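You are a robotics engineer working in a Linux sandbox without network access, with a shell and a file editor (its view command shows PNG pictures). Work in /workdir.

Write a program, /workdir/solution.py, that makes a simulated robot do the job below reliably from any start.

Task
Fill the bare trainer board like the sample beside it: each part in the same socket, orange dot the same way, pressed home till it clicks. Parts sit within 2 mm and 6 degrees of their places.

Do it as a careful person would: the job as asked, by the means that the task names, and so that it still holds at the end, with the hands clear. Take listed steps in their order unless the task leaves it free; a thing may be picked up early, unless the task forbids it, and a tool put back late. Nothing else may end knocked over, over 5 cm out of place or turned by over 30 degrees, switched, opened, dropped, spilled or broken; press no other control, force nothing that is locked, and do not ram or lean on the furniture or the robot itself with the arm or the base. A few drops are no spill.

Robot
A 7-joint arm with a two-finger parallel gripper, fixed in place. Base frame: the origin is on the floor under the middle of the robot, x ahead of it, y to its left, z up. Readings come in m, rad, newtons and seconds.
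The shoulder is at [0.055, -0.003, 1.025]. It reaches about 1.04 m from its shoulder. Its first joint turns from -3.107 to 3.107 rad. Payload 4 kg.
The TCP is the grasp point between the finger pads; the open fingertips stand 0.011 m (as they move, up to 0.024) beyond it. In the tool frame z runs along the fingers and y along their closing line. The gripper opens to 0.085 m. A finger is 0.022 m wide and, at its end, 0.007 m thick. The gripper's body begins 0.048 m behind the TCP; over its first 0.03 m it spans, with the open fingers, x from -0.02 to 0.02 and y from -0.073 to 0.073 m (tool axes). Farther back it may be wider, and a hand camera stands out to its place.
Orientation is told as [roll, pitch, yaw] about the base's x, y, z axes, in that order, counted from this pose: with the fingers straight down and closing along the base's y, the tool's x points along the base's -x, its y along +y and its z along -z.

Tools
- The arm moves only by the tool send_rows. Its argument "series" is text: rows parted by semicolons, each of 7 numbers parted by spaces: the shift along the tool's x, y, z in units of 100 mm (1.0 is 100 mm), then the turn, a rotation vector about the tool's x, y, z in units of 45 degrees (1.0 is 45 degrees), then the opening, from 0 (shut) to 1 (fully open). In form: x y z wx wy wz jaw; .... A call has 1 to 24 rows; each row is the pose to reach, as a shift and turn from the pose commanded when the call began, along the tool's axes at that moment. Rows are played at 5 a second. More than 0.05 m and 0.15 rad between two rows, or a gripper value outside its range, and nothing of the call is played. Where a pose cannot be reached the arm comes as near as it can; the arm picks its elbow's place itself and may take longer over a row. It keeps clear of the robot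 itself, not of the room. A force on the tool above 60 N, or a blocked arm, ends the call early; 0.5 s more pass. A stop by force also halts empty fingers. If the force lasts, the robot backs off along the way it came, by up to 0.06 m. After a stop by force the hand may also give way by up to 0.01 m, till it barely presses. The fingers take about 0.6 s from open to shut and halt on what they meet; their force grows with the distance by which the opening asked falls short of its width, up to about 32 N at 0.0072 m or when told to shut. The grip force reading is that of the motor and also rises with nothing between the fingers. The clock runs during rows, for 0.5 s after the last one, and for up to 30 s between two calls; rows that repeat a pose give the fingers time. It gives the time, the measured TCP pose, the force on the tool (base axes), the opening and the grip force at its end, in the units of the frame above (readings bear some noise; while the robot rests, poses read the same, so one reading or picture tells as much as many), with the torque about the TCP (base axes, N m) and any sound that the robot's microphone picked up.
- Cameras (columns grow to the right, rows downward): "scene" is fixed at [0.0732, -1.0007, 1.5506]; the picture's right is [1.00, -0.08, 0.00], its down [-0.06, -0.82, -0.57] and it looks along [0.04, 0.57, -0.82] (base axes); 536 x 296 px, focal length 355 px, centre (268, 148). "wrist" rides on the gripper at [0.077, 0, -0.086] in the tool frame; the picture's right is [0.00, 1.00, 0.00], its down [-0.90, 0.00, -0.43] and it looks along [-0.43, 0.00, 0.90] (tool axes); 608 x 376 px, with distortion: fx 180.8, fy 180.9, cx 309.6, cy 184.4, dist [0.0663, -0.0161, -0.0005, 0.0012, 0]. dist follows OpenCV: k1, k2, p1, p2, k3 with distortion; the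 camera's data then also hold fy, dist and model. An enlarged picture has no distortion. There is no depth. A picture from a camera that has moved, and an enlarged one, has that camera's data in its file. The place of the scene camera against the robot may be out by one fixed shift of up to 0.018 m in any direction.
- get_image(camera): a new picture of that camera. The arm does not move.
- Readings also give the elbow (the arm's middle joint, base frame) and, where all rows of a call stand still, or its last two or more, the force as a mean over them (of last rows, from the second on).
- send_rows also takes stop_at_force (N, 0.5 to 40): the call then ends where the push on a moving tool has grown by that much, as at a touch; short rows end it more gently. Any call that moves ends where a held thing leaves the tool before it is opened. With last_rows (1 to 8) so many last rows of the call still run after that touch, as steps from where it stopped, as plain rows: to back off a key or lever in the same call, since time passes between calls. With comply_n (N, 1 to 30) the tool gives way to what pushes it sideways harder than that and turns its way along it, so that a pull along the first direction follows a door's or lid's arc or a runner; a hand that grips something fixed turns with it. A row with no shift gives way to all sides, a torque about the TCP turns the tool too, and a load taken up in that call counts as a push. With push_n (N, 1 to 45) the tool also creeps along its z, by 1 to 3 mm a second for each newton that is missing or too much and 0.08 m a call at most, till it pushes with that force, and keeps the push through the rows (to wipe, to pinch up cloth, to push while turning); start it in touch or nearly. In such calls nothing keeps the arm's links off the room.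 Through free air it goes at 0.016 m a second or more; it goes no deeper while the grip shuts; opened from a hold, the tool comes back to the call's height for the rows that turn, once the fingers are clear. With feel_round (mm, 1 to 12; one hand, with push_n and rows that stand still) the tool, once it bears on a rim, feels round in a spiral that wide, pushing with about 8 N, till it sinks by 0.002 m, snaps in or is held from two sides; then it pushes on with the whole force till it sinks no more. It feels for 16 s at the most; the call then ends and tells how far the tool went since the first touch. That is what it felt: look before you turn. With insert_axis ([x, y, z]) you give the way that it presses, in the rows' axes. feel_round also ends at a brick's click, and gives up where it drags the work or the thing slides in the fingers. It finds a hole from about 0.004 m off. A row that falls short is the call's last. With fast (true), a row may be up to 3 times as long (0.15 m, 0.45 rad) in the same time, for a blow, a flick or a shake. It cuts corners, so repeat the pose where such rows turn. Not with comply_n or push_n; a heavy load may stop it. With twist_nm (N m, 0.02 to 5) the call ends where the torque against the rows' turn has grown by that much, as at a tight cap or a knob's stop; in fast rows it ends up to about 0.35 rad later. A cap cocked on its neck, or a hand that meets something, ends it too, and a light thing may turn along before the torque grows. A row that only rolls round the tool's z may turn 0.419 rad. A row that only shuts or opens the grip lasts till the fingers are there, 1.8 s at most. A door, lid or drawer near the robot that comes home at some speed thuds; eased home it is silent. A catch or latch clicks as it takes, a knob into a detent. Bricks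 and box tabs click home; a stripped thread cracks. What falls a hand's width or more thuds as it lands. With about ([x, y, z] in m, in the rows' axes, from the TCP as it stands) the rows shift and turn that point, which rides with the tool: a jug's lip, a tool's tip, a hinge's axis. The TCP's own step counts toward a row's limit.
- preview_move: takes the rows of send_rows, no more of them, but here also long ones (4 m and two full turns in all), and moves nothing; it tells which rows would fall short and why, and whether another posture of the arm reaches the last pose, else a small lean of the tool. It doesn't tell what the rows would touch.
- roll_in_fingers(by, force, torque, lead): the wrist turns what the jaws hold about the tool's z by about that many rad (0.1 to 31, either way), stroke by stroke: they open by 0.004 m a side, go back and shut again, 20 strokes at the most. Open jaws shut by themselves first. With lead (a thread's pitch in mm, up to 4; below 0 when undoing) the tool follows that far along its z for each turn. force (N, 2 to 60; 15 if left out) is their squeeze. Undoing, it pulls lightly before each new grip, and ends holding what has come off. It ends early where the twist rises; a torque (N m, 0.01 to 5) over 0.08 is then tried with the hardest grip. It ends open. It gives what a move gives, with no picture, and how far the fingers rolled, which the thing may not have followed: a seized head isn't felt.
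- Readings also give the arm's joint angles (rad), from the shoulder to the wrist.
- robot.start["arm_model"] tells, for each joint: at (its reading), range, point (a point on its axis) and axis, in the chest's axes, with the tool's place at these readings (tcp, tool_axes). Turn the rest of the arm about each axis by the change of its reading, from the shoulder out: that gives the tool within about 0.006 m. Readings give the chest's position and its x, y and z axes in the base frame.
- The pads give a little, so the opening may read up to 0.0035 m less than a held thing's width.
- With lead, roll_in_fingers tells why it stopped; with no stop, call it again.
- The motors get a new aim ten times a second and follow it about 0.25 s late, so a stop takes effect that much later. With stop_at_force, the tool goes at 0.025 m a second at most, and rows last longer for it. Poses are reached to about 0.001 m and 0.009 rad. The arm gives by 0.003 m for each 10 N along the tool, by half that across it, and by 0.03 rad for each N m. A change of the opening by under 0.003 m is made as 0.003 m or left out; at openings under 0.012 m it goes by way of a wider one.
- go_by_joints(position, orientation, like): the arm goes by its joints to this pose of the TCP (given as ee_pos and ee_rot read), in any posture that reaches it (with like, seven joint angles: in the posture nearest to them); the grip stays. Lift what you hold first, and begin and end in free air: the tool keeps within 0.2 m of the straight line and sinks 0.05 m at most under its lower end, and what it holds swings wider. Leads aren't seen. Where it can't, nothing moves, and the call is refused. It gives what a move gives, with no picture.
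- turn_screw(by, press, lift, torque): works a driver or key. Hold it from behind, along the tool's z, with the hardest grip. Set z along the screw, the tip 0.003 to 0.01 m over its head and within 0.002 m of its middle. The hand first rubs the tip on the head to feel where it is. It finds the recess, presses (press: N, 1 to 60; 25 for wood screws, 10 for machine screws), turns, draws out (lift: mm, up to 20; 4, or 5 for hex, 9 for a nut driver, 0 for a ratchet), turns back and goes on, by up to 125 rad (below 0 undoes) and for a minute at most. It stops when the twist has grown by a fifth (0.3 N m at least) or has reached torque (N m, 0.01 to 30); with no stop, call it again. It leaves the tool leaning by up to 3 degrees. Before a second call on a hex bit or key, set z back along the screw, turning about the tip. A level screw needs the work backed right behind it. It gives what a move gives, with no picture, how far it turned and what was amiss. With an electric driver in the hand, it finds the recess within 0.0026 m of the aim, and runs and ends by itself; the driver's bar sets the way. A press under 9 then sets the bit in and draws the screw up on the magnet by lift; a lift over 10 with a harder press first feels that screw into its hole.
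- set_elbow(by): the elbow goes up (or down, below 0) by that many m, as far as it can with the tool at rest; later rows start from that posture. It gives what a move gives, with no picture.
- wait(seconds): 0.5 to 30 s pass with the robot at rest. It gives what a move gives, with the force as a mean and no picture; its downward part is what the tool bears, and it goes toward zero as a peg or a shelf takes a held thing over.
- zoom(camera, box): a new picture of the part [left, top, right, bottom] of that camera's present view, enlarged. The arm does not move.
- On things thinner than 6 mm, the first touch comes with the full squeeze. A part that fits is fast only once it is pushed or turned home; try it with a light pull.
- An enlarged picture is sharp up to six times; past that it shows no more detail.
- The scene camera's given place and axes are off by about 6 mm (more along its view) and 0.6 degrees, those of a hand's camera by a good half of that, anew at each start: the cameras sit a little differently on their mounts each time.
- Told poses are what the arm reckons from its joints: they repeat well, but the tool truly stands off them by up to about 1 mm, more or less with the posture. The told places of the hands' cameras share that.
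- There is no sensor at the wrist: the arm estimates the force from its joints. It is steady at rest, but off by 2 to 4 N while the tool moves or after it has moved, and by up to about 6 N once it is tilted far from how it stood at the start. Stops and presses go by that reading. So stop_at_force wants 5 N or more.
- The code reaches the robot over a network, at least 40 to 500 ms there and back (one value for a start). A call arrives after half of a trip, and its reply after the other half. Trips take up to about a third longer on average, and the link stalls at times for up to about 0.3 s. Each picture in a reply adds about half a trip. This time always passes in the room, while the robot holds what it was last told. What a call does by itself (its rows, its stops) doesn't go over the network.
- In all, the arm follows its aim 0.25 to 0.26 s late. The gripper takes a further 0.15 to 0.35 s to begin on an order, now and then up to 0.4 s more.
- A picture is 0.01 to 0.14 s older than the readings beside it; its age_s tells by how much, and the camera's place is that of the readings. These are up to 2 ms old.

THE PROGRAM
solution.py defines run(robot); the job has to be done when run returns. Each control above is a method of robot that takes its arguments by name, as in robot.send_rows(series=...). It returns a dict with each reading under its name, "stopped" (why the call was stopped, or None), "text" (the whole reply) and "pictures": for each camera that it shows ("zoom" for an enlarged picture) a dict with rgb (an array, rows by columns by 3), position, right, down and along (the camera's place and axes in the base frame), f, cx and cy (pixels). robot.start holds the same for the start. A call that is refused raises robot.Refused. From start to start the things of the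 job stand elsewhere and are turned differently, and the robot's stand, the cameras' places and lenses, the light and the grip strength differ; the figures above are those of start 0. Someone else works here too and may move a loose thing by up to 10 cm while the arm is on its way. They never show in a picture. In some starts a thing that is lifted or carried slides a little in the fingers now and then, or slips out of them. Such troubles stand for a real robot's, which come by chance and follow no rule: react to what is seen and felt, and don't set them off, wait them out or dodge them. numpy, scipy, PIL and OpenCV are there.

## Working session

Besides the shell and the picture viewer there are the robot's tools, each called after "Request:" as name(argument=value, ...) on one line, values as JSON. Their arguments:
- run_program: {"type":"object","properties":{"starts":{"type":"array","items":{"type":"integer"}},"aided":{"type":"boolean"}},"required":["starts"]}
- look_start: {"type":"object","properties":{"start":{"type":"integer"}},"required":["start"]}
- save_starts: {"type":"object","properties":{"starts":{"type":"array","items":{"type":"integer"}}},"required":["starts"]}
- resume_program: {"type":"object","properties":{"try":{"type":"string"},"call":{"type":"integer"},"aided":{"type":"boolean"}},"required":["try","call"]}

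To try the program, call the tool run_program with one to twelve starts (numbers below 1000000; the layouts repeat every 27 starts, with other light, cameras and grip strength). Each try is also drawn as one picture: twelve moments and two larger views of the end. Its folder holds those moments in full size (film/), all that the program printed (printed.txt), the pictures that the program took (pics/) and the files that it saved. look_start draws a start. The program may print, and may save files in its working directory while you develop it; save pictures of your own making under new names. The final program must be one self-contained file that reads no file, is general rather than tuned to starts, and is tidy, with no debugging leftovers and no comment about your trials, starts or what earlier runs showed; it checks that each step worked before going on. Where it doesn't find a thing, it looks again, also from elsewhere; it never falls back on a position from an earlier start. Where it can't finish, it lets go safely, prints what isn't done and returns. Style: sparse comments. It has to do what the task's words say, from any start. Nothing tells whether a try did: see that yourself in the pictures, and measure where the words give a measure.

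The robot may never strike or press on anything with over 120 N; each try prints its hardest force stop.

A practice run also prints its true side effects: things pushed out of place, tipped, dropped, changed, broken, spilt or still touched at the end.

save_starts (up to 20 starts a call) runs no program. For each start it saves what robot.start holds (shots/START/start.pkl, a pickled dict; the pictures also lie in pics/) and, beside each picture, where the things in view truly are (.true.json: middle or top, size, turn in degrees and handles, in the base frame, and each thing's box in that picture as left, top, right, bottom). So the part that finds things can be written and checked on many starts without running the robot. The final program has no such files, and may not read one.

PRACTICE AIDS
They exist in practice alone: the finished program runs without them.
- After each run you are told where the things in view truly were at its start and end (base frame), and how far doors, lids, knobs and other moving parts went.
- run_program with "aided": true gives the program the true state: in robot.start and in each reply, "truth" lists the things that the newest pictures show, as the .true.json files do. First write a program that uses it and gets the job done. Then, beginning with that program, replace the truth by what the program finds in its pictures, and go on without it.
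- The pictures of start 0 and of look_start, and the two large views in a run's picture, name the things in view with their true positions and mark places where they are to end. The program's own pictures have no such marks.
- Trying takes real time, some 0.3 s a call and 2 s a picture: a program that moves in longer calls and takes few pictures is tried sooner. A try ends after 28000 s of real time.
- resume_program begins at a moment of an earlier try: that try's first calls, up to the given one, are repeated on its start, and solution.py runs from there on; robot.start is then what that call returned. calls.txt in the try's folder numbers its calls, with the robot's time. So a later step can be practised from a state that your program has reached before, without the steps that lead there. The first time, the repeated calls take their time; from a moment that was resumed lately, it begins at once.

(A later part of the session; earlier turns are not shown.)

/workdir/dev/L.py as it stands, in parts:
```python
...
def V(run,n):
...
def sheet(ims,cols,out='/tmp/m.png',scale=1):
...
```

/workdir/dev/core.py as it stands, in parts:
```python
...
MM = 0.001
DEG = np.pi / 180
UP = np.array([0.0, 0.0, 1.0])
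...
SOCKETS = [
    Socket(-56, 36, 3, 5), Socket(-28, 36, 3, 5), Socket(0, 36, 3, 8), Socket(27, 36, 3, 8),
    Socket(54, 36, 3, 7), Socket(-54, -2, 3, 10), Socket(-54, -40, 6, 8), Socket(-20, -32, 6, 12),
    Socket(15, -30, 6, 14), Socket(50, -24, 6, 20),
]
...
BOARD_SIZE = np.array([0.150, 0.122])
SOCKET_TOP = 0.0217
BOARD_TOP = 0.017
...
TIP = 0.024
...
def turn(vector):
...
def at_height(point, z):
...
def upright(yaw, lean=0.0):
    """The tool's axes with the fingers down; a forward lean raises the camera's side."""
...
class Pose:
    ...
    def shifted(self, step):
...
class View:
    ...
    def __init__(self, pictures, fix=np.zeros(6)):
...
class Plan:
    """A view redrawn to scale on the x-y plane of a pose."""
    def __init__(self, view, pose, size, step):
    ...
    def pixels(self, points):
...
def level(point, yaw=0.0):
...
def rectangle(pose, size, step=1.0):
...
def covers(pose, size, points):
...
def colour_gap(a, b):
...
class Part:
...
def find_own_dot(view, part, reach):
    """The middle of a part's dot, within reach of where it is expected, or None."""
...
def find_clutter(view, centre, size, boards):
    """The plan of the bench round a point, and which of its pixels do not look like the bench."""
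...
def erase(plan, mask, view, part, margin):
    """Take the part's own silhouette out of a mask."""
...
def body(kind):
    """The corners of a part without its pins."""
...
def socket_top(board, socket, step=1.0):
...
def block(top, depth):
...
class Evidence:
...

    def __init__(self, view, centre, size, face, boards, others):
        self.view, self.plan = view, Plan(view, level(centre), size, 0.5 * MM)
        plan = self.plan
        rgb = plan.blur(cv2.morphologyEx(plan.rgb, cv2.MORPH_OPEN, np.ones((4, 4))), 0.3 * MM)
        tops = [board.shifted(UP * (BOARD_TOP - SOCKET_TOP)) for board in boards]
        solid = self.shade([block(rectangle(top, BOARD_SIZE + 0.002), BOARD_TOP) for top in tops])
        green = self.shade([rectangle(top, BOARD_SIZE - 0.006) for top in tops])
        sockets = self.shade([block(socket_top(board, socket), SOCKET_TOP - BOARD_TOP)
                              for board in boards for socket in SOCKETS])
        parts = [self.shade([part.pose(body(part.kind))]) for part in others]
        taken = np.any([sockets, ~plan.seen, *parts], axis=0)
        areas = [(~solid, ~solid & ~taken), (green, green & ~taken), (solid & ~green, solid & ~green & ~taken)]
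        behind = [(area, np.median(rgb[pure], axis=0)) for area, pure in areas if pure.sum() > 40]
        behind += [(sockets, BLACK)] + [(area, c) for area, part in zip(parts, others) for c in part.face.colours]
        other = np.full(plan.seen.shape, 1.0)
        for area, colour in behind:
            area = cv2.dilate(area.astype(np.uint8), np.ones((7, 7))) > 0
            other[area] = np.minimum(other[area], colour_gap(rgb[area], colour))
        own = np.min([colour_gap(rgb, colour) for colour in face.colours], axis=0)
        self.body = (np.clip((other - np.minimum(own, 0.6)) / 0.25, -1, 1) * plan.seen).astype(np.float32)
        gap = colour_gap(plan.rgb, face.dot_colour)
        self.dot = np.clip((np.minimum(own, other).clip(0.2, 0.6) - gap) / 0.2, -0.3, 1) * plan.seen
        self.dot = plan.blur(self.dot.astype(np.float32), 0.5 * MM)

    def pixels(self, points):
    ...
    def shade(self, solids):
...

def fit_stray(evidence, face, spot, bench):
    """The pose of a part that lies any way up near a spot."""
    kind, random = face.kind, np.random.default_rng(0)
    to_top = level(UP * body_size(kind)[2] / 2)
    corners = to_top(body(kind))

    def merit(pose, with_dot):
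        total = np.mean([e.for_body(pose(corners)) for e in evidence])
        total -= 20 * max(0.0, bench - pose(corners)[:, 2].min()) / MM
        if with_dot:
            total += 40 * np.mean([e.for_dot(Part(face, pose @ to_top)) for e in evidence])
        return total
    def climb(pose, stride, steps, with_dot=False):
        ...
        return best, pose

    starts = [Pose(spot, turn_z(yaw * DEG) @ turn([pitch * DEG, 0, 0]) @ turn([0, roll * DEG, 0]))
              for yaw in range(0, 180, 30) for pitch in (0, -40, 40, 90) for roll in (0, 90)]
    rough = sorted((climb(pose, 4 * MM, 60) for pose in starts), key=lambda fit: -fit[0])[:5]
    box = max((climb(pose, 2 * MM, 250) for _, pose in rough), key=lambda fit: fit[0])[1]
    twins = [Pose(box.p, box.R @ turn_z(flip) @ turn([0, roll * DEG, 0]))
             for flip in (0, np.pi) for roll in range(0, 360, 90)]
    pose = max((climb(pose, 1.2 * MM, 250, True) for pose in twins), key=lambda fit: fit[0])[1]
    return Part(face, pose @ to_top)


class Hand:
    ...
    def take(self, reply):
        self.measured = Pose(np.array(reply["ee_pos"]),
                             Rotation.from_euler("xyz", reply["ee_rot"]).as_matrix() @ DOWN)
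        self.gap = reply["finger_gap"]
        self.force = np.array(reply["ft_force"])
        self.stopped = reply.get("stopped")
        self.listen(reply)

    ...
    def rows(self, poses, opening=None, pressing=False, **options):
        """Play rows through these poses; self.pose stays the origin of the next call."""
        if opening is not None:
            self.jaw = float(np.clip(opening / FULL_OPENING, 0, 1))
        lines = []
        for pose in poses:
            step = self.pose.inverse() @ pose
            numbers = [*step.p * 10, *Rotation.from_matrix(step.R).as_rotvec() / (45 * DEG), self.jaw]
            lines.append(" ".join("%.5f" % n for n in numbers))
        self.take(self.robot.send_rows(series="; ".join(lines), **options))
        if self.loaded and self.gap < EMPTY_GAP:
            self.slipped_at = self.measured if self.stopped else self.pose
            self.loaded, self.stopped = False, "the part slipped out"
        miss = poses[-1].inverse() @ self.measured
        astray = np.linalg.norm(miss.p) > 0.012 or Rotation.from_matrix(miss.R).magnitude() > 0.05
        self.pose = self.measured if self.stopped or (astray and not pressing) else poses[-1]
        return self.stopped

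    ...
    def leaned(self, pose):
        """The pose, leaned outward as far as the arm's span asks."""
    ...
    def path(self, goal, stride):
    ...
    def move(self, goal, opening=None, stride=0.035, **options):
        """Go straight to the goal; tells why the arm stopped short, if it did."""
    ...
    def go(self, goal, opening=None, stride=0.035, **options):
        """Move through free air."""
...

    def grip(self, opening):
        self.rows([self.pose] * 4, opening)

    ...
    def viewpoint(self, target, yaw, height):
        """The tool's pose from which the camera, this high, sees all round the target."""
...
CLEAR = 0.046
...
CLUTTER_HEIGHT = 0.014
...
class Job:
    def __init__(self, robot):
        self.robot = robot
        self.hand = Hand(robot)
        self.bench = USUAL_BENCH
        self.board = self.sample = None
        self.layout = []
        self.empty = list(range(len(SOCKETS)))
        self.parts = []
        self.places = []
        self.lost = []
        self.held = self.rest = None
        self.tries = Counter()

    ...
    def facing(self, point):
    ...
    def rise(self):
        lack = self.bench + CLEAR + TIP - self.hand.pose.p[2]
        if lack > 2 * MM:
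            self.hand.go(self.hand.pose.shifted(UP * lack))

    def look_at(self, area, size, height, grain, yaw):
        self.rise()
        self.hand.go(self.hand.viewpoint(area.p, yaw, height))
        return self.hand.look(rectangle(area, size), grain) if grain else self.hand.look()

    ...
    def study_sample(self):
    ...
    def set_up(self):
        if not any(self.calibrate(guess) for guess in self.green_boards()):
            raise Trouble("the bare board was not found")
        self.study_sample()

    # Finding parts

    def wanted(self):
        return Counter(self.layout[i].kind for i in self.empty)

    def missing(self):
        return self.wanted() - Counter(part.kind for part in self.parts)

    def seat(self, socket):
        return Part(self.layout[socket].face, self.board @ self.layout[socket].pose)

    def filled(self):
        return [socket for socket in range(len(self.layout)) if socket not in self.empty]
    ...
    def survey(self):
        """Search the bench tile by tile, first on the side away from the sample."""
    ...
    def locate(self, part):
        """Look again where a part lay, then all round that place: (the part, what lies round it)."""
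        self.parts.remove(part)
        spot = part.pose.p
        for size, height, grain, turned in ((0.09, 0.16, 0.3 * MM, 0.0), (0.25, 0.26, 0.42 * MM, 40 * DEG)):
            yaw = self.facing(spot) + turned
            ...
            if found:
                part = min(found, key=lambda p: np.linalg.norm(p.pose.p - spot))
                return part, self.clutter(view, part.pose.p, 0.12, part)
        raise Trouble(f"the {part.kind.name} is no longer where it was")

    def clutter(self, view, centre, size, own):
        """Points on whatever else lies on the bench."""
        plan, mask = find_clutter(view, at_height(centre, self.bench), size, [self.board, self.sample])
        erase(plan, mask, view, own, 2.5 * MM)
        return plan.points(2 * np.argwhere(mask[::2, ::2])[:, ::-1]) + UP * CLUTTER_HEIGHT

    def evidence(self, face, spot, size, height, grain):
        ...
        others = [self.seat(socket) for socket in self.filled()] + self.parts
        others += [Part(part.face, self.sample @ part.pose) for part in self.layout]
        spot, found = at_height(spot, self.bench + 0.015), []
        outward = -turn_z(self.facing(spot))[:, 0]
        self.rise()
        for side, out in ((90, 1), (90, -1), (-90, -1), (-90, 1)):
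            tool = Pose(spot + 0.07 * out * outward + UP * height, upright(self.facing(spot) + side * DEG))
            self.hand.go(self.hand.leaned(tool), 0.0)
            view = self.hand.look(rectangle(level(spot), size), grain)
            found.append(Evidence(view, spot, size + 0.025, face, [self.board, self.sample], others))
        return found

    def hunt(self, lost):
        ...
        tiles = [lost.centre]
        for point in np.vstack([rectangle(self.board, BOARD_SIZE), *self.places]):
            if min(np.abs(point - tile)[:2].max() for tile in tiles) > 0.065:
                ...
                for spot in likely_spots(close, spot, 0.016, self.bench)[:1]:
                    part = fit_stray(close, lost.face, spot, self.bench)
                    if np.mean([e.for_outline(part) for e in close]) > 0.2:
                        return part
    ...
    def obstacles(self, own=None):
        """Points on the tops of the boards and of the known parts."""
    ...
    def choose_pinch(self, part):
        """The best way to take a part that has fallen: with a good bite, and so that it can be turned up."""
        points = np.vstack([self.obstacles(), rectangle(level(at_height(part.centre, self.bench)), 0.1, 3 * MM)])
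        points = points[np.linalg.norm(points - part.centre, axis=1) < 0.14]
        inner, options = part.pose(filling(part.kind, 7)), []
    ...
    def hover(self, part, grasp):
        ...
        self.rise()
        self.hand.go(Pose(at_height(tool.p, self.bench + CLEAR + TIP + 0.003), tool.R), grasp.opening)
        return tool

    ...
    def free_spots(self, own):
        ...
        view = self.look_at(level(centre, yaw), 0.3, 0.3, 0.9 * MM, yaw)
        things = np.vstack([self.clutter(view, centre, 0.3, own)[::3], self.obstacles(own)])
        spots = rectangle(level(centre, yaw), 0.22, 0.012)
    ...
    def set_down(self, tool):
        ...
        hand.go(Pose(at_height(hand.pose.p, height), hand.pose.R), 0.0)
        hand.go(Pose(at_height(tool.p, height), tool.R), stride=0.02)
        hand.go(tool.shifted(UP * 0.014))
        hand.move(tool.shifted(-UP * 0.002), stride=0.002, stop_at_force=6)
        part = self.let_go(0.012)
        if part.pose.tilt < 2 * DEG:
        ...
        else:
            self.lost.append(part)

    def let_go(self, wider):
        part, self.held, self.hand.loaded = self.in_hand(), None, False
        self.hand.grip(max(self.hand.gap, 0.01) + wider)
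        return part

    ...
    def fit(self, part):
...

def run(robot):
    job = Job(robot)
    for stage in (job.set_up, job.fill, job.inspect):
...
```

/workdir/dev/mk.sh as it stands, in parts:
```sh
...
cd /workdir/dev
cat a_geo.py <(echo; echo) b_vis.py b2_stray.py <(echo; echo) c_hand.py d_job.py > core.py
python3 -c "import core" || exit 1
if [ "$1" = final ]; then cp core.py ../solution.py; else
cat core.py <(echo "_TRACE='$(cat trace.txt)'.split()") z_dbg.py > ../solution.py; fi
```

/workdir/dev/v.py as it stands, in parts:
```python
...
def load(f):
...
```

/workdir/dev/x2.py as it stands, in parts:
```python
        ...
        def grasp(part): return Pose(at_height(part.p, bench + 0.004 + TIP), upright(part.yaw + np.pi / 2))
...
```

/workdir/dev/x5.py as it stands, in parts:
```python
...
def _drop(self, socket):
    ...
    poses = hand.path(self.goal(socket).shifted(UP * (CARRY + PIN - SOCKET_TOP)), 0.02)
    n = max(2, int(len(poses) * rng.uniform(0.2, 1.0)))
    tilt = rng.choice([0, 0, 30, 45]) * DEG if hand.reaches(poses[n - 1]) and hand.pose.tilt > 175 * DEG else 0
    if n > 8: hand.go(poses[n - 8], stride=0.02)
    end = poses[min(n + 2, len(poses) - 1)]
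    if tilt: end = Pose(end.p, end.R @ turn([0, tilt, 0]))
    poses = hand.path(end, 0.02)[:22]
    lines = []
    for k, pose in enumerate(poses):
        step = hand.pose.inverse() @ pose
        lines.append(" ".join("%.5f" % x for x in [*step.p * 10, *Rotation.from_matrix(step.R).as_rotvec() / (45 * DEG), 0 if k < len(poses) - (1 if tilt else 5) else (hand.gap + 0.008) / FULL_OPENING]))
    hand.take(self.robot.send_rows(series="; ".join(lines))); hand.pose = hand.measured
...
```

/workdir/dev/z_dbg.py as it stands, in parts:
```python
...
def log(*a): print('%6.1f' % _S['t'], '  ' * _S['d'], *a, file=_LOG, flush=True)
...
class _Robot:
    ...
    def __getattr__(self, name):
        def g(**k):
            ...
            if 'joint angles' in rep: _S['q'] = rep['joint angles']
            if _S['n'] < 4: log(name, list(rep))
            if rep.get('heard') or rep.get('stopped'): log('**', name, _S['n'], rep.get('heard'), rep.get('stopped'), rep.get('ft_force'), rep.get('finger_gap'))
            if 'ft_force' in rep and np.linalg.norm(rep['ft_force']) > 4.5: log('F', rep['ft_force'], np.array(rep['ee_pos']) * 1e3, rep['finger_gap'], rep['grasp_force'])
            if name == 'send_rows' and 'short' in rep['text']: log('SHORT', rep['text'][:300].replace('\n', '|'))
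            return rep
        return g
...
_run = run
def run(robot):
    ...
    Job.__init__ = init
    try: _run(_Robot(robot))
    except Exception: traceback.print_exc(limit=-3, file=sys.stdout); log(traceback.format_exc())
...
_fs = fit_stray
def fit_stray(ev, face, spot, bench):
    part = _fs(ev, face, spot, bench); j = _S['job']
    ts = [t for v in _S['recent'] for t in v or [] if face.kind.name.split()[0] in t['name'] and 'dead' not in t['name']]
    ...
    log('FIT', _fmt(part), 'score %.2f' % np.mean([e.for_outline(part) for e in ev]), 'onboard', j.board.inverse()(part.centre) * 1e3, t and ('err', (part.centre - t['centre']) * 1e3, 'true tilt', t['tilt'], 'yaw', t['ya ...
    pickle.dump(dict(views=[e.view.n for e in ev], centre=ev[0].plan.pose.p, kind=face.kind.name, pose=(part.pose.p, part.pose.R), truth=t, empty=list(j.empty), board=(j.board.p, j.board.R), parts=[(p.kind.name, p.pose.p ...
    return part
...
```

```bash
cd /workdir/runs; grep -n "slipped out" -B12 014_start6/log.txt | grep -v SHORT | cut -c1-200 | head -20; grep -h "out of reach" 014_start6/calls.txt | head -2 | cut -c1-600; head -c 600 014_start6/calls.txt; cd ../dev; python3 - <<'EOF'
from L import *
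import glob
# look at the wide views used for a stray search
r='014_start1'
f=pickle.load(open(sorted(glob.glob(f'../runs/{r}/fit*.pkl'))[0],'rb')); print(f['views'],f['kind'])
n=f['views'][0]
ims=[]
for k in range(n-4,n):
    v=V(r,k); p=Plan(v,level([0.04,-0.52,0.775]) if 0 else level(at_height(V(r,n-4).tool.p*0.5+V(r,n-2).tool.p*0.5,0.775)),0.2,0.5*MM); ims.append(p.rgb[::-1])
sheet(ims,4)
EOF
```

```text
463- 820.1    > track_board V145 P([  43.1 -534.8  782.3] y0.5 t0.0) 4 0.003 [0] call 580
464- 820.1    < track_board True
466- 821.3    > enter 4 call 581
468- 822.0      V146 1 tool P([ 143.5 -502.4  827.8] y48.7 t179.9) clock osci in tool [ 0.1  0.6 21.8] yaw -1 tilt 0
471- 823.9    ! enter Refused('row 1 steps farther than a row can; nothing moved')
472- 823.9  ! insert Refused('row 1 steps farther than a row can; nothing moved')
473- 823.9  > set_down P([ 277.7 -522.1  788.3] y-110.5 t180.0) call 585
474- 831.8    ** send_rows 588 None stopped in row 5: the held thing left the tool; the commanded pose is now the measured one [0.1, 0.2, 1.5] 0.0
475: 831.8  ! set_down Trouble('the arm was stopped: the part slipped out')
1 4.0 s send_rows
2 4.0 s get_image
3 7.7 s send_rows
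4 7.7 s zoom
5 7.8 s zoom
6 8.0 s zoom
7 8.1 s zoom
8 14.0 s send_rows
9 14.1 s zoom
10 14.2 s zoom
11 14.3 s zoom
12 14.4 s zoom
13 19.9 s send_rows
14 19.9 s zoom
15 20.1 s zoom
16 20.2 s zoom
17 20.3 s zoom
18 23.5 s send_rows
19 24.4 s send_rows
20 28.4 s send_rows
21 28.4 s get_image
22 30.0 s send_rows
23 33.6 s send_rows
24 33.6 s get_image
25 36.0 s send_rows
26 36.1 s zoom
27 36.2 s zoom
28 36.3 s zoom
29 36.5 s zoom
30 36.6 s zoom
31 36.7 s zoom
32 39.4 s send_rows
33 39.4 s zoom
34 39.5 s zoom
35 39.6 s zoom
36 39.8 s zoom
37 46.[20, 21, 22, 23] digit display
```

View /tmp/m.png

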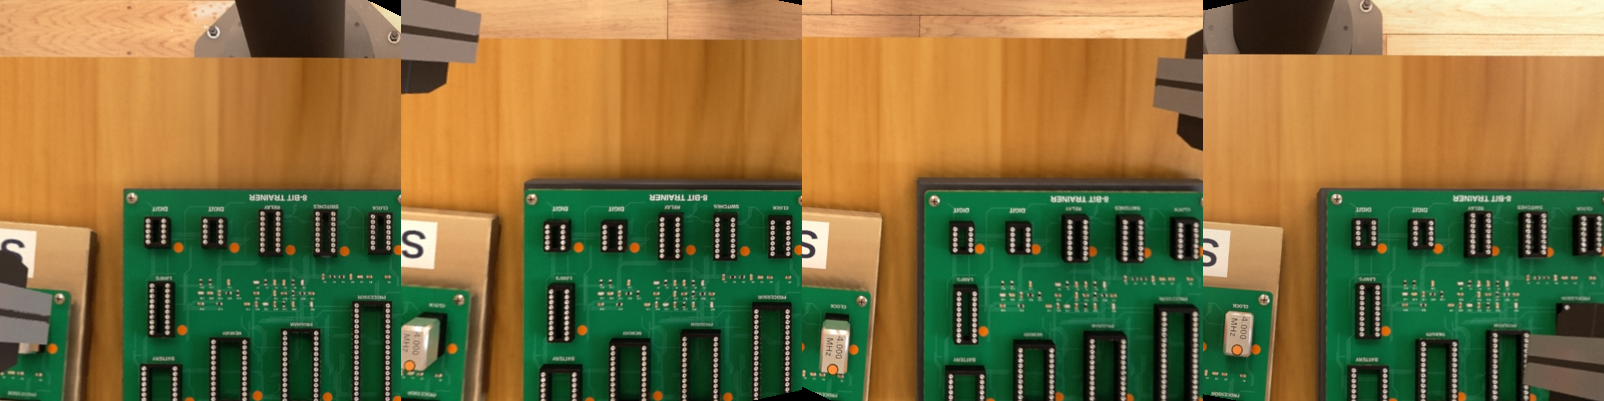

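```bash
cd /workdir/dev
python3 - <<'EOF'
c=open('c_hand.py').read()
c=c.replace('''        self.stopped = reply.get("stopped")
''','''        self.joints = reply["joint angles"]
        self.stopped = reply.get("stopped")
''')
c=c.replace('''        astray = np.linalg.norm(miss.p) > 0.012 or Rotation.from_matrix(miss.R).magnitude() > 0.05
        self.pose = self.measured if self.stopped or (astray and not pressing) else poses[-1]
''','''        if not pressing and (np.linalg.norm(miss.p) > 0.012 or Rotation.from_matrix(miss.R).magnitude() > 0.05):
            self.stopped = self.stopped or "it fell short"
        self.pose = self.measured if self.stopped else poses[-1]
''')
c=c.replace('''    def grip(self, opening):
''','''    def raise_elbow(self):
        """A lean of the tool swings the elbow aside, which costs reach until it is brought back."""
        if abs(self.joints[2]) > 0.45:
            self.take(self.robot.set_elbow(by=0.3))
            self.pose = self.measured

    def grip(self, opening):
''')
open('c_hand.py','w').write(c)

s=open('b2_stray.py').read()
s=s.replace('''    def __init__(self, view, centre, size, face, boards, others):''','''    def __init__(self, view, centre, size, face, board, others, fixtures):''')
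s=s.replace('''        tops = [board.shifted(UP * (BOARD_TOP - SOCKET_TOP)) for board in boards]
        solid = self.shade([block(rectangle(top, BOARD_SIZE + 0.002), BOARD_TOP) for top in tops])
        green = self.shade([rectangle(top, BOARD_SIZE - 0.006) for top in tops])
        sockets = self.shade([block(socket_top(board, socket), SOCKET_TOP - BOARD_TOP)
                              for board in boards for socket in SOCKETS])
''','''        top = board.shifted(UP * (BOARD_TOP - SOCKET_TOP))
        solid = self.shade([block(rectangle(top, BOARD_SIZE + 0.002), BOARD_TOP)])
        green = self.shade([rectangle(top, BOARD_SIZE - 0.006)])
        sockets = self.shade([block(socket_top(board, socket), SOCKET_TOP - BOARD_TOP) for socket in SOCKETS])
        old = np.zeros(plan.seen.shape, np.uint8)
        for pixel in self.pixels(fixtures[np.abs(fixtures - centre).max(1) < size]):
            cv2.circle(old, (int(pixel[0]), int(pixel[1])), 10, 1, -1)
        old = (old > 0) & ~solid
''')
s=s.replace("taken = np.any([sockets, ~plan.seen, *parts], axis=0)","taken = np.any([sockets, old, ~plan.seen, *parts], axis=0)")
s=s.replace('''        gap = colour_gap(plan.rgb, face.dot_colour)
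''','''        self.body[old] = np.minimum(self.body[old], 0.0)
        gap = colour_gap(plan.rgb, face.dot_colour)
''')
s=s.replace('''def fit_stray(evidence, face, spot, bench):
    """The pose of a part that lies any way up near a spot."""
    kind, random = face.kind, np.random.default_rng(0)
''','''def fit_stray(evidence, lost, spot, bench):
    """The pose of a lost part that lies any way up near a spot."""
    face, kind, random = lost.face, lost.kind, np.random.default_rng(0)
''')
s=s.replace('''    pose = max((climb(pose, 1.2 * MM, 250, True) for pose in twins), key=lambda fit: fit[0])[1]
    return Part(face, pose @ to_top)
''','''
    def credit(fit):
        """A top that faces up must show its dot; one that faces sideways likely does so as it was left."""
        part = Part(face, fit[1] @ to_top)
        if part.pose.tilt < 45 * DEG:
            return fit[0] + (20 if any(find_own_dot(e.view, part, 4 * MM) is not None for e in evidence) else -60)
        return fit[0] + 15 * part.pose.R[:2, 2] @ lost.pose.R[:2, 2]

    return Part(face, max((climb(pose, 1.2 * MM, 250, True) for pose in twins), key=credit)[1] @ to_top)
''')
open('b2_stray.py','w').write(s)

d=open('d_job.py').read()
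d=d.replace('''        self.lost = []
''','''        self.fixtures = np.zeros((0, 3))
        self.lost = []
''',1)
d=d.replace('''        if lack > 2 * MM:
            self.hand.go(self.hand.pose.shifted(UP * lack))
''','''        if lack > 2 * MM:
            self.hand.go(self.hand.pose.shifted(UP * lack))
        self.hand.raise_elbow()
''')
d=d.replace('''        self.hand.go(self.hand.viewpoint(area.p, yaw, height))
''','''        self.hand.move(self.hand.viewpoint(area.p, yaw, height))
''')
d=d.replace('''        self.study_sample()

''','''        self.study_sample()
        self.survey()
        self.note_fixtures()

    def note_fixtures(self):
        """Learn what lies round the work area, so that none of it is later taken for a fallen part."""
        points = [rectangle(self.sample.shifted(UP * 0.01), BOARD_SIZE + 0.02, 5 * MM)]
        for centre in (self.board.p, np.mean([self.board.p, *self.places], axis=0)):
            view = self.look_at(level(centre, self.facing(centre)), 0.36, 0.36, 0.8 * MM, self.facing(centre))
            points.append(self.clutter(view, centre, 0.34, self.parts))
        points = np.vstack(points)
        self.fixtures = points[~covers(self.board, BOARD_SIZE + 0.025, points)]

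''',1)
d=d.replace('''self.clutter(view, part.pose.p, 0.12, part)''','''self.clutter(view, part.pose.p, 0.12, [part])''')
d=d.replace('''    def clutter(self, view, centre, size, own):
        """Points on whatever else lies on the bench."""
        plan, mask = find_clutter(view, at_height(centre, self.bench), size, [self.board, self.sample])
        erase(plan, mask, view, own, 2.5 * MM)
        return plan.points(2 * np.argwhere(mask[::2, ::2])[:, ::-1]) + UP * CLUTTER_HEIGHT
''','''    def clutter(self, view, centre, size, parts):
        """Points on whatever lies on the bench besides these parts."""
        plan, mask = find_clutter(view, at_height(centre, self.bench), size, [self.board, self.sample])
        for part in parts:
            erase(plan, mask, view, part, 3 * MM)
        return plan.points(3 * np.argwhere(mask[::3, ::3])[:, ::-1]) + UP * CLUTTER_HEIGHT
''')
d=d.replace("self.clutter(view, centre, 0.3, own)[::3]","self.clutter(view, centre, 0.3, [own])")
d=d.replace('''        others += [Part(part.face, self.sample @ part.pose) for part in self.layout]
''','')
d=d.replace('''        self.rise()
        for side, out in ((90, 1), (90, -1), (-90, -1), (-90, 1)):
''','''        for side, out in ((90, 1), (90, -1), (-90, -1), (-90, 1)):
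''')
d=d.replace('''            self.hand.go(self.hand.leaned(tool), 0.0)
''','''            self.rise()
            self.hand.move(self.hand.leaned(tool), 0.0)
''')
d=d.replace("face, [self.board, self.sample], others))","face, self.board, others, self.fixtures))")
d=d.replace("fit_stray(close, lost.face, spot","fit_stray(close, lost, spot").replace("for e in close]) > 0.2:","for e in close]) > 0.17:")
d=d.replace("for point in np.vstack([rectangle(self.board, BOARD_SIZE), *self.places]):","for point in np.vstack([rectangle(self.board, BOARD_SIZE, 0.3), *self.places]):")
d=d.replace('''        points = np.vstack([self.obstacles(), rectangle(level(at_height(part.centre, self.bench)), 0.1, 3 * MM)])
''','''        ground = rectangle(level(at_height(part.centre, self.bench)), 0.1, 3 * MM)
        points = np.vstack([self.obstacles(), self.fixtures, ground])
''')
d=d.replace('''        hand.go(Pose(at_height(tool.p, height), tool.R), stride=0.02)
        hand.go(tool.shifted(UP * 0.014))
''','''        hand.go(Pose(at_height(tool.p, height), tool.R), stride=0.02)
        hand.raise_elbow()
        hand.go(tool.shifted(UP * 0.014))
''')
d=d.replace('''        else:
            self.lost.append(part)

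    def let_go''','''        else:
            self.lost.append(part)
        self.rise()
        hand.go(hand.leaned(Pose(hand.pose.p, upright(hand.pose.yaw))))

    def let_go''')
d=d.replace('''        self.hand.go(Pose(at_height(tool.p, self.bench + CLEAR + TIP + 0.003), tool.R), grasp.opening)
''','''        self.hand.go(Pose(at_height(tool.p, self.bench + CLEAR + TIP), tool.R), grasp.opening)
        self.hand.raise_elbow()
''')
open('d_job.py','w').write(d)

z=open('z_dbg.py').read()
z=z.replace('''def fit_stray(ev, face, spot, bench):
    part = _fs(ev, face, spot, bench); j = _S['job']''','''def fit_stray(ev, lost, spot, bench):
    part = _fs(ev, lost, spot, bench); j = _S['job']; face = lost.face''')
z=z.replace("empty=list(j.empty),","empty=list(j.empty), fixtures=j.fixtures, lost=(lost.pose.p, lost.pose.R), spot=spot,")
z=z.replace("            if _S['n'] < 4: log(name, list(rep))\n","            if name == 'set_elbow': log('ELBOW', _S.get('q0'), '->', rep['joint angles'], np.array(rep['ee_pos']) * 1e3, _S.get('p0'))\n            _S['q0'] = _S.get('q'); _S['p0'] = np.array(rep.get('ee_pos', [0, 0, 0])) * 1e3\n")
z=z.replace("log('SHORT', rep['text'][:300].replace('\\n', '|'))","log('SHORT', rep['joint angles'], rep['text'].split('\\n')[9][:300])")
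z=z.replace("    try: _run(_Robot(robot))","    global print\n    _pr = print\n    def _quiet(*a, **k):\n        if a and a[0] == 'Trying again:': log('TROUBLE', *a[1:]); _S['tr'] = _S.get('tr', 0) + 1\n        else: _pr(*a, **k)\n    print = _quiet\n    try: _run(_Robot(robot))")
z=z.replace("def run(robot):\n    t0","import builtins; print = builtins.print\ndef run(robot):\n    t0")
open('z_dbg.py','w').write(z)

x=open('x5.py').read()
x=x.replace("n = max(2, int(len(poses) * rng.uniform(0.2, 1.0)))","n = max(2, int(len(poses) * rng.uniform(0.3, 0.95)))")
x=x.replace("rng.choice([0, 0, 30, 45])","rng.choice([0, 0, 0, 45])")
x=x.replace('''    if tilt: end = Pose(end.p, end.R @ turn([0, tilt, 0]))
    poses = hand.path(end, 0.02)[:22]
''','''    if tilt:
        end = Pose(end.p, end.R @ turn([0, tilt, 0])); hand.go(end, stride=0.02)
    poses = hand.path(end, 0.015)[:22] + [end] * (4 if tilt else 0)
''').replace("(1 if tilt else 5) else (hand.gap + 0.008)","(3 if tilt else 6) else (hand.gap + 0.005)")
open('x5.py','w').write(x)
EOF
grep -n "SHORT" z_dbg.py | cut -c1-200; ./mk.sh; (echo "_SEED=1; _PDROP=0.5"; cat x5.py) >> ../solution.py; python3 -m pyflakes core.py 2>/dev/null
```

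```text
40:            if name == 'send_rows' and 'short' in rep['text']: log('SHORT', rep['joint angles'], rep['text'].split('\n')[9][:300])
```

Request:
run_program(starts=[0,1,3,6], aided=true)

```text
start 0: the program ran to its end; ended at 2294 s after 1580 calls; force stops 0; side effects: none; picture: runs/015_start0/film.png
truly, at the start (base frame, m): white ceramic chip middle [0.313, -0.502, 0.766], turned 159.0 degrees; purple boot chip middle [0.198, -0.569, 0.766], turned -69.0 degrees; black carrier chip middle [0.335, -0.651, 0.766], turned 54.0 degrees; battery module middle [0.259, -0.514, 0.767], turned 153.0 degrees; lamp bar middle [0.083, -0.764, 0.767], turned 175.0 degrees; clock oscillator middle [0.236, -0.697, 0.767], turned 64.0 degrees; switch block middle [0.31, -0.562, 0.767], turned 84.0 degrees; tape relay middle [0.245, -0.613, 0.767], turned -79.0 degrees; digit display middle [0.286, -0.644, 0.767], turned -7.0 degrees; digit display middle [0.214, -0.747, 0.767], turned 47.0 degrees; bare trainer board middle [0.04, -0.585, 0.771], turned 180.0 degrees; debug probe middle [0.346, -0.728, 0.764], turned 180.0 degrees
truly, at the end (base frame, m): white ceramic chip middle [0.092, -0.609, 0.784], turned -180.0 degrees; purple boot chip middle [0.146, -0.586, 0.766], turned -112.0 degrees; black carrier chip middle [0.022, -0.617, 0.784], turned -180.0 degrees; battery module middle [-0.012, -0.625, 0.785], turned -180.0 degrees; lamp bar middle [-0.012, -0.587, 0.785], turned -180.0 degrees; clock oscillator middle [0.29, -0.612, 0.766], turned 94.0 degrees; switch block middle [0.069, -0.549, 0.785], turned -180.0 degrees; tape relay middle [0.042, -0.549, 0.785], turned 180.0 degrees; digit display middle [0.221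, -0.542, 0.766], turned 150.0 degrees; digit display middle [0.214, -0.747, 0.767], turned 47.0 degrees; bare trainer board middle [0.04, -0.585, 0.771], turned -180.0 degrees; flux brush middle [0.04, -0.719, 0.766], turned 180.0 degrees; finished sample board middle [-0.153, -0.566, 0.776], turned 175.0 degrees; dead logic chip middle [-0.07, -0.745, 0.768], turned 175.0 degrees; dead logic chip middle [-0.09, -0.747, 0.768], turned -179.0 degrees; scrap tray middle [-0.09, -0.745, 0.77], turned 180.0 degrees
Not done: not in place: digit display, digit display, oscillator, purple chip

start 1: the program ran to its end; ended at 626 s after 459 calls; force stops 0; side effects: none; picture: runs/015_start1/film.png
truly, at the start (base frame, m): white ceramic chip middle [0.16, -0.709, 0.766], turned 133.0 degrees; purple boot chip middle [0.155, -0.606, 0.766], turned 153.0 degrees; black carrier chip middle [0.227, -0.587, 0.766], turned -159.0 degrees; battery module middle [0.196, -0.511, 0.767], turned 95.0 degrees; lamp bar middle [0.347, -0.575, 0.767], turned -166.0 degrees; clock oscillator middle [0.35, -0.517, 0.767], turned -122.0 degrees; switch block middle [0.288, -0.501, 0.767], turned 3.0 degrees; tape relay middle [0.229, -0.736, 0.767], turned -161.0 degrees; digit display middle [0.135, -0.448, 0.767], turned 14.0 degrees; digit display middle [0.23, -0.494, 0.767], turned -179.0 degrees; finished sample board middle [-0.134, -0.565, 0.776], turned 176.0 degrees; bare trainer board middle [0.04, -0.535, 0.771], turned 180.0 degrees; flux brush middle [0.04, -0.669, 0.766], turned -180.0 degrees; dead logic chip middle [-0.07, -0.695, 0.768], turned 175.0 degrees; dead logic chip middle [-0.09, -0.697, 0.768], turned -179.0 degrees; scrap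 tray middle [-0.09, -0.695, 0.77], turned 180.0 degrees
truly, at the end (base frame, m): white ceramic chip middle [0.092, -0.559, 0.784], turned 180.0 degrees; purple boot chip middle [0.057, -0.565, 0.784], turned 180.0 degrees; black carrier chip middle [0.022, -0.567, 0.784], turned 179.0 degrees; battery module middle [-0.012, -0.575, 0.785], turned 180.0 degrees; lamp bar middle [-0.012, -0.537, 0.785], turned 180.0 degrees; clock oscillator middle [0.096, -0.499, 0.785], turned 180.0 degrees; switch block middle [0.069, -0.499, 0.785], turned 180.0 degrees; tape relay middle [0.042, -0.499, 0.785], turned 180.0 degrees; digit display middle [-0.014, -0.499, 0.785], turned -180.0 degrees; digit display middle [0.014, -0.499, 0.785], turned 180.0 degrees; bare trainer board middle [0.04, -0.535, 0.771], turned -180.0 degrees; flux brush middle [0.04, -0.669, 0.766], turned -180.0 degrees; finished sample board middle [-0.134, -0.565, 0.776], turned 176.0 degrees; scrap tray middle [-0.09, -0.695, 0.77], turned 180.0 degrees; glass dish middle [-0.19, -0.71, 0.772], turned 180.0 degrees; adapter board middle [-0.13, -0.78, 0.765], turned -172.0 degrees
Done: all parts are in place and have clicked home.

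start 3: the program ran to its end; ended at 5647 s after 3093 calls; force stops 0; side effects: trainer switches on the floor; fluxy board was pushed out of place; picture: runs/015_start3/film.png
truly, at the start (base frame, m): white ceramic chip middle [0.219, -0.47, 0.766], turned -81.0 degrees; purple boot chip middle [0.211, -0.397, 0.766], turned 91.0 degrees; black carrier chip middle [0.153, -0.431, 0.766], turned 54.0 degrees; battery module middle [0.059, -0.579, 0.767], turned -113.0 degrees; lamp bar middle [0.111, -0.577, 0.767], turned -120.0 degrees; clock oscillator middle [0.163, -0.694, 0.767], turned 104.0 degrees; switch block middle [0.16, -0.385, 0.767], turned -43.0 degrees; tape relay middle [0.169, -0.566, 0.767], turned -24.0 degrees; digit display middle [0.179, -0.649, 0.767], turned -140.0 degrees; digit display middle [0.15, -0.475, 0.767], turned -61.0 degrees; finished sample board middle [-0.137, -0.499, 0.776], turned 177.0 degrees; bare trainer board middle [0.04, -0.485, 0.771], turned 180.0 degrees; dead logic chip middle [-0.11, -0.649, 0.768], turned -173.0 degrees; dead logic chip middle [-0.09, -0.647, 0.768], turned -179.0 degrees; scrap tray middle [-0.09, -0.645, 0.77], turned 180.0 degrees; dead logic chip middle [-0.07, -0.645, 0.768], turned 175.0 degrees
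truly, at the end (base frame, m): white ceramic chip middle [0.092, -0.509, 0.784], turned 180.0 degrees; purple boot chip middle [0.211, -0.397, 0.766], turned 91.0 degrees; black carrier chip middle [0.153, -0.431, 0.766], turned 54.0 degrees; battery module middle [-0.012, -0.525, 0.785], turned -180.0 degrees; lamp bar middle [-0.012, -0.487, 0.785], turned -180.0 degrees; clock oscillator middle [0.169, -0.706, 0.766], turned 90.0 degrees; tape relay middle [0.042, -0.449, 0.785], turned 180.0 degrees; digit display middle [0.129, -0.707, 0.767], turned 62.0 degrees; digit display middle [-0.014, -0.449, 0.785], turned 180.0 degrees; bare trainer board middle [0.04, -0.485, 0.771], turned -180.0 degrees; flux brush middle [0.04, -0.619, 0.766], turned -180.0 degrees; finished sample board middle [-0.137, -0.499, 0.776], turned 177.0 degrees; scrap tray middle [-0.09, -0.645, 0.77], turned 180.0 degrees; glass dish middle [-0.19, -0.66, 0.772], turned 180.0 degrees; adapter board middle [-0.13, -0.73, 0.765], turned -172.0 degrees; soldering iron middle [-0.05, -0.85, 0.803], turned -180.0 degrees
truly, parts that move: fan rotor turns from 0 (shut) to 360 (open) degrees: 0 at the start, 0 to 0 on the way, 0 at the end
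Not done: not in place: digit display, switch block, oscillator, black chip, purple chip

start 6: the program ran to its end; ended at 761 s after 556 calls; force stops 0; side effects: none; picture: runs/015_start6/film.png
truly, at the start (base frame, m): white ceramic chip middle [0.234, -0.608, 0.766], turned 112.0 degrees; purple boot chip middle [0.238, -0.712, 0.766], turned -156.0 degrees; black carrier chip middle [0.14, -0.439, 0.766], turned 97.0 degrees; battery module middle [0.096, -0.622, 0.767], turned -11.0 degrees; lamp bar middle [0.191, -0.539, 0.767], turned -55.0 degrees; clock oscillator middle [0.336, -0.53, 0.767], turned 42.0 degrees; switch block middle [0.277, -0.439, 0.767], turned 78.0 degrees; tape relay middle [0.291, -0.615, 0.767], turned -101.0 degrees; digit display middle [0.152, -0.605, 0.767], turned -38.0 degrees; digit display middle [0.205, -0.481, 0.767], turned 75.0 degrees; bare trainer board middle [0.04, -0.535, 0.771], turned 180.0 degrees; flux brush middle [0.04, -0.669, 0.766], turned 180.0 degrees; debug probe middle [0.346, -0.678, 0.764], turned 180.0 degrees; finished sample board middle [-0.132, -0.519, 0.776], turned 180.0 degrees
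truly, at the end (base frame, m): white ceramic chip middle [0.092, -0.559, 0.784], turned -180.0 degrees; purple boot chip middle [0.057, -0.565, 0.784], turned -180.0 degrees; black carrier chip middle [0.022, -0.567, 0.784], turned -180.0 degrees; battery module middle [-0.012, -0.575, 0.785], turned -180.0 degrees; lamp bar middle [-0.012, -0.537, 0.785], turned -180.0 degrees; clock oscillator middle [0.096, -0.499, 0.785], turned -180.0 degrees; switch block middle [0.069, -0.499, 0.785], turned 180.0 degrees; tape relay middle [0.042, -0.499, 0.785], turned 180.0 degrees; digit display middle [0.014, -0.499, 0.785], turned 180.0 degrees; digit display middle [-0.014, -0.499, 0.785], turned 180.0 degrees; bare trainer board middle [0.04, -0.535, 0.771], turned 180.0 degrees; finished sample board middle [-0.132, -0.519, 0.776], turned 180.0 degrees; flux brush middle [0.04, -0.669, 0.766], turned 180.0 degrees; dead logic chip middle [-0.07, -0.695, 0.768], turned 175.0 degrees; dead logic chip middle [-0.09, -0.697, 0.768], turned -179.0 degrees; scrap tray middle [-0.09, -0.695, 0.77], turned 180.0 degrees
Done: all parts are in place and have clicked home.
```

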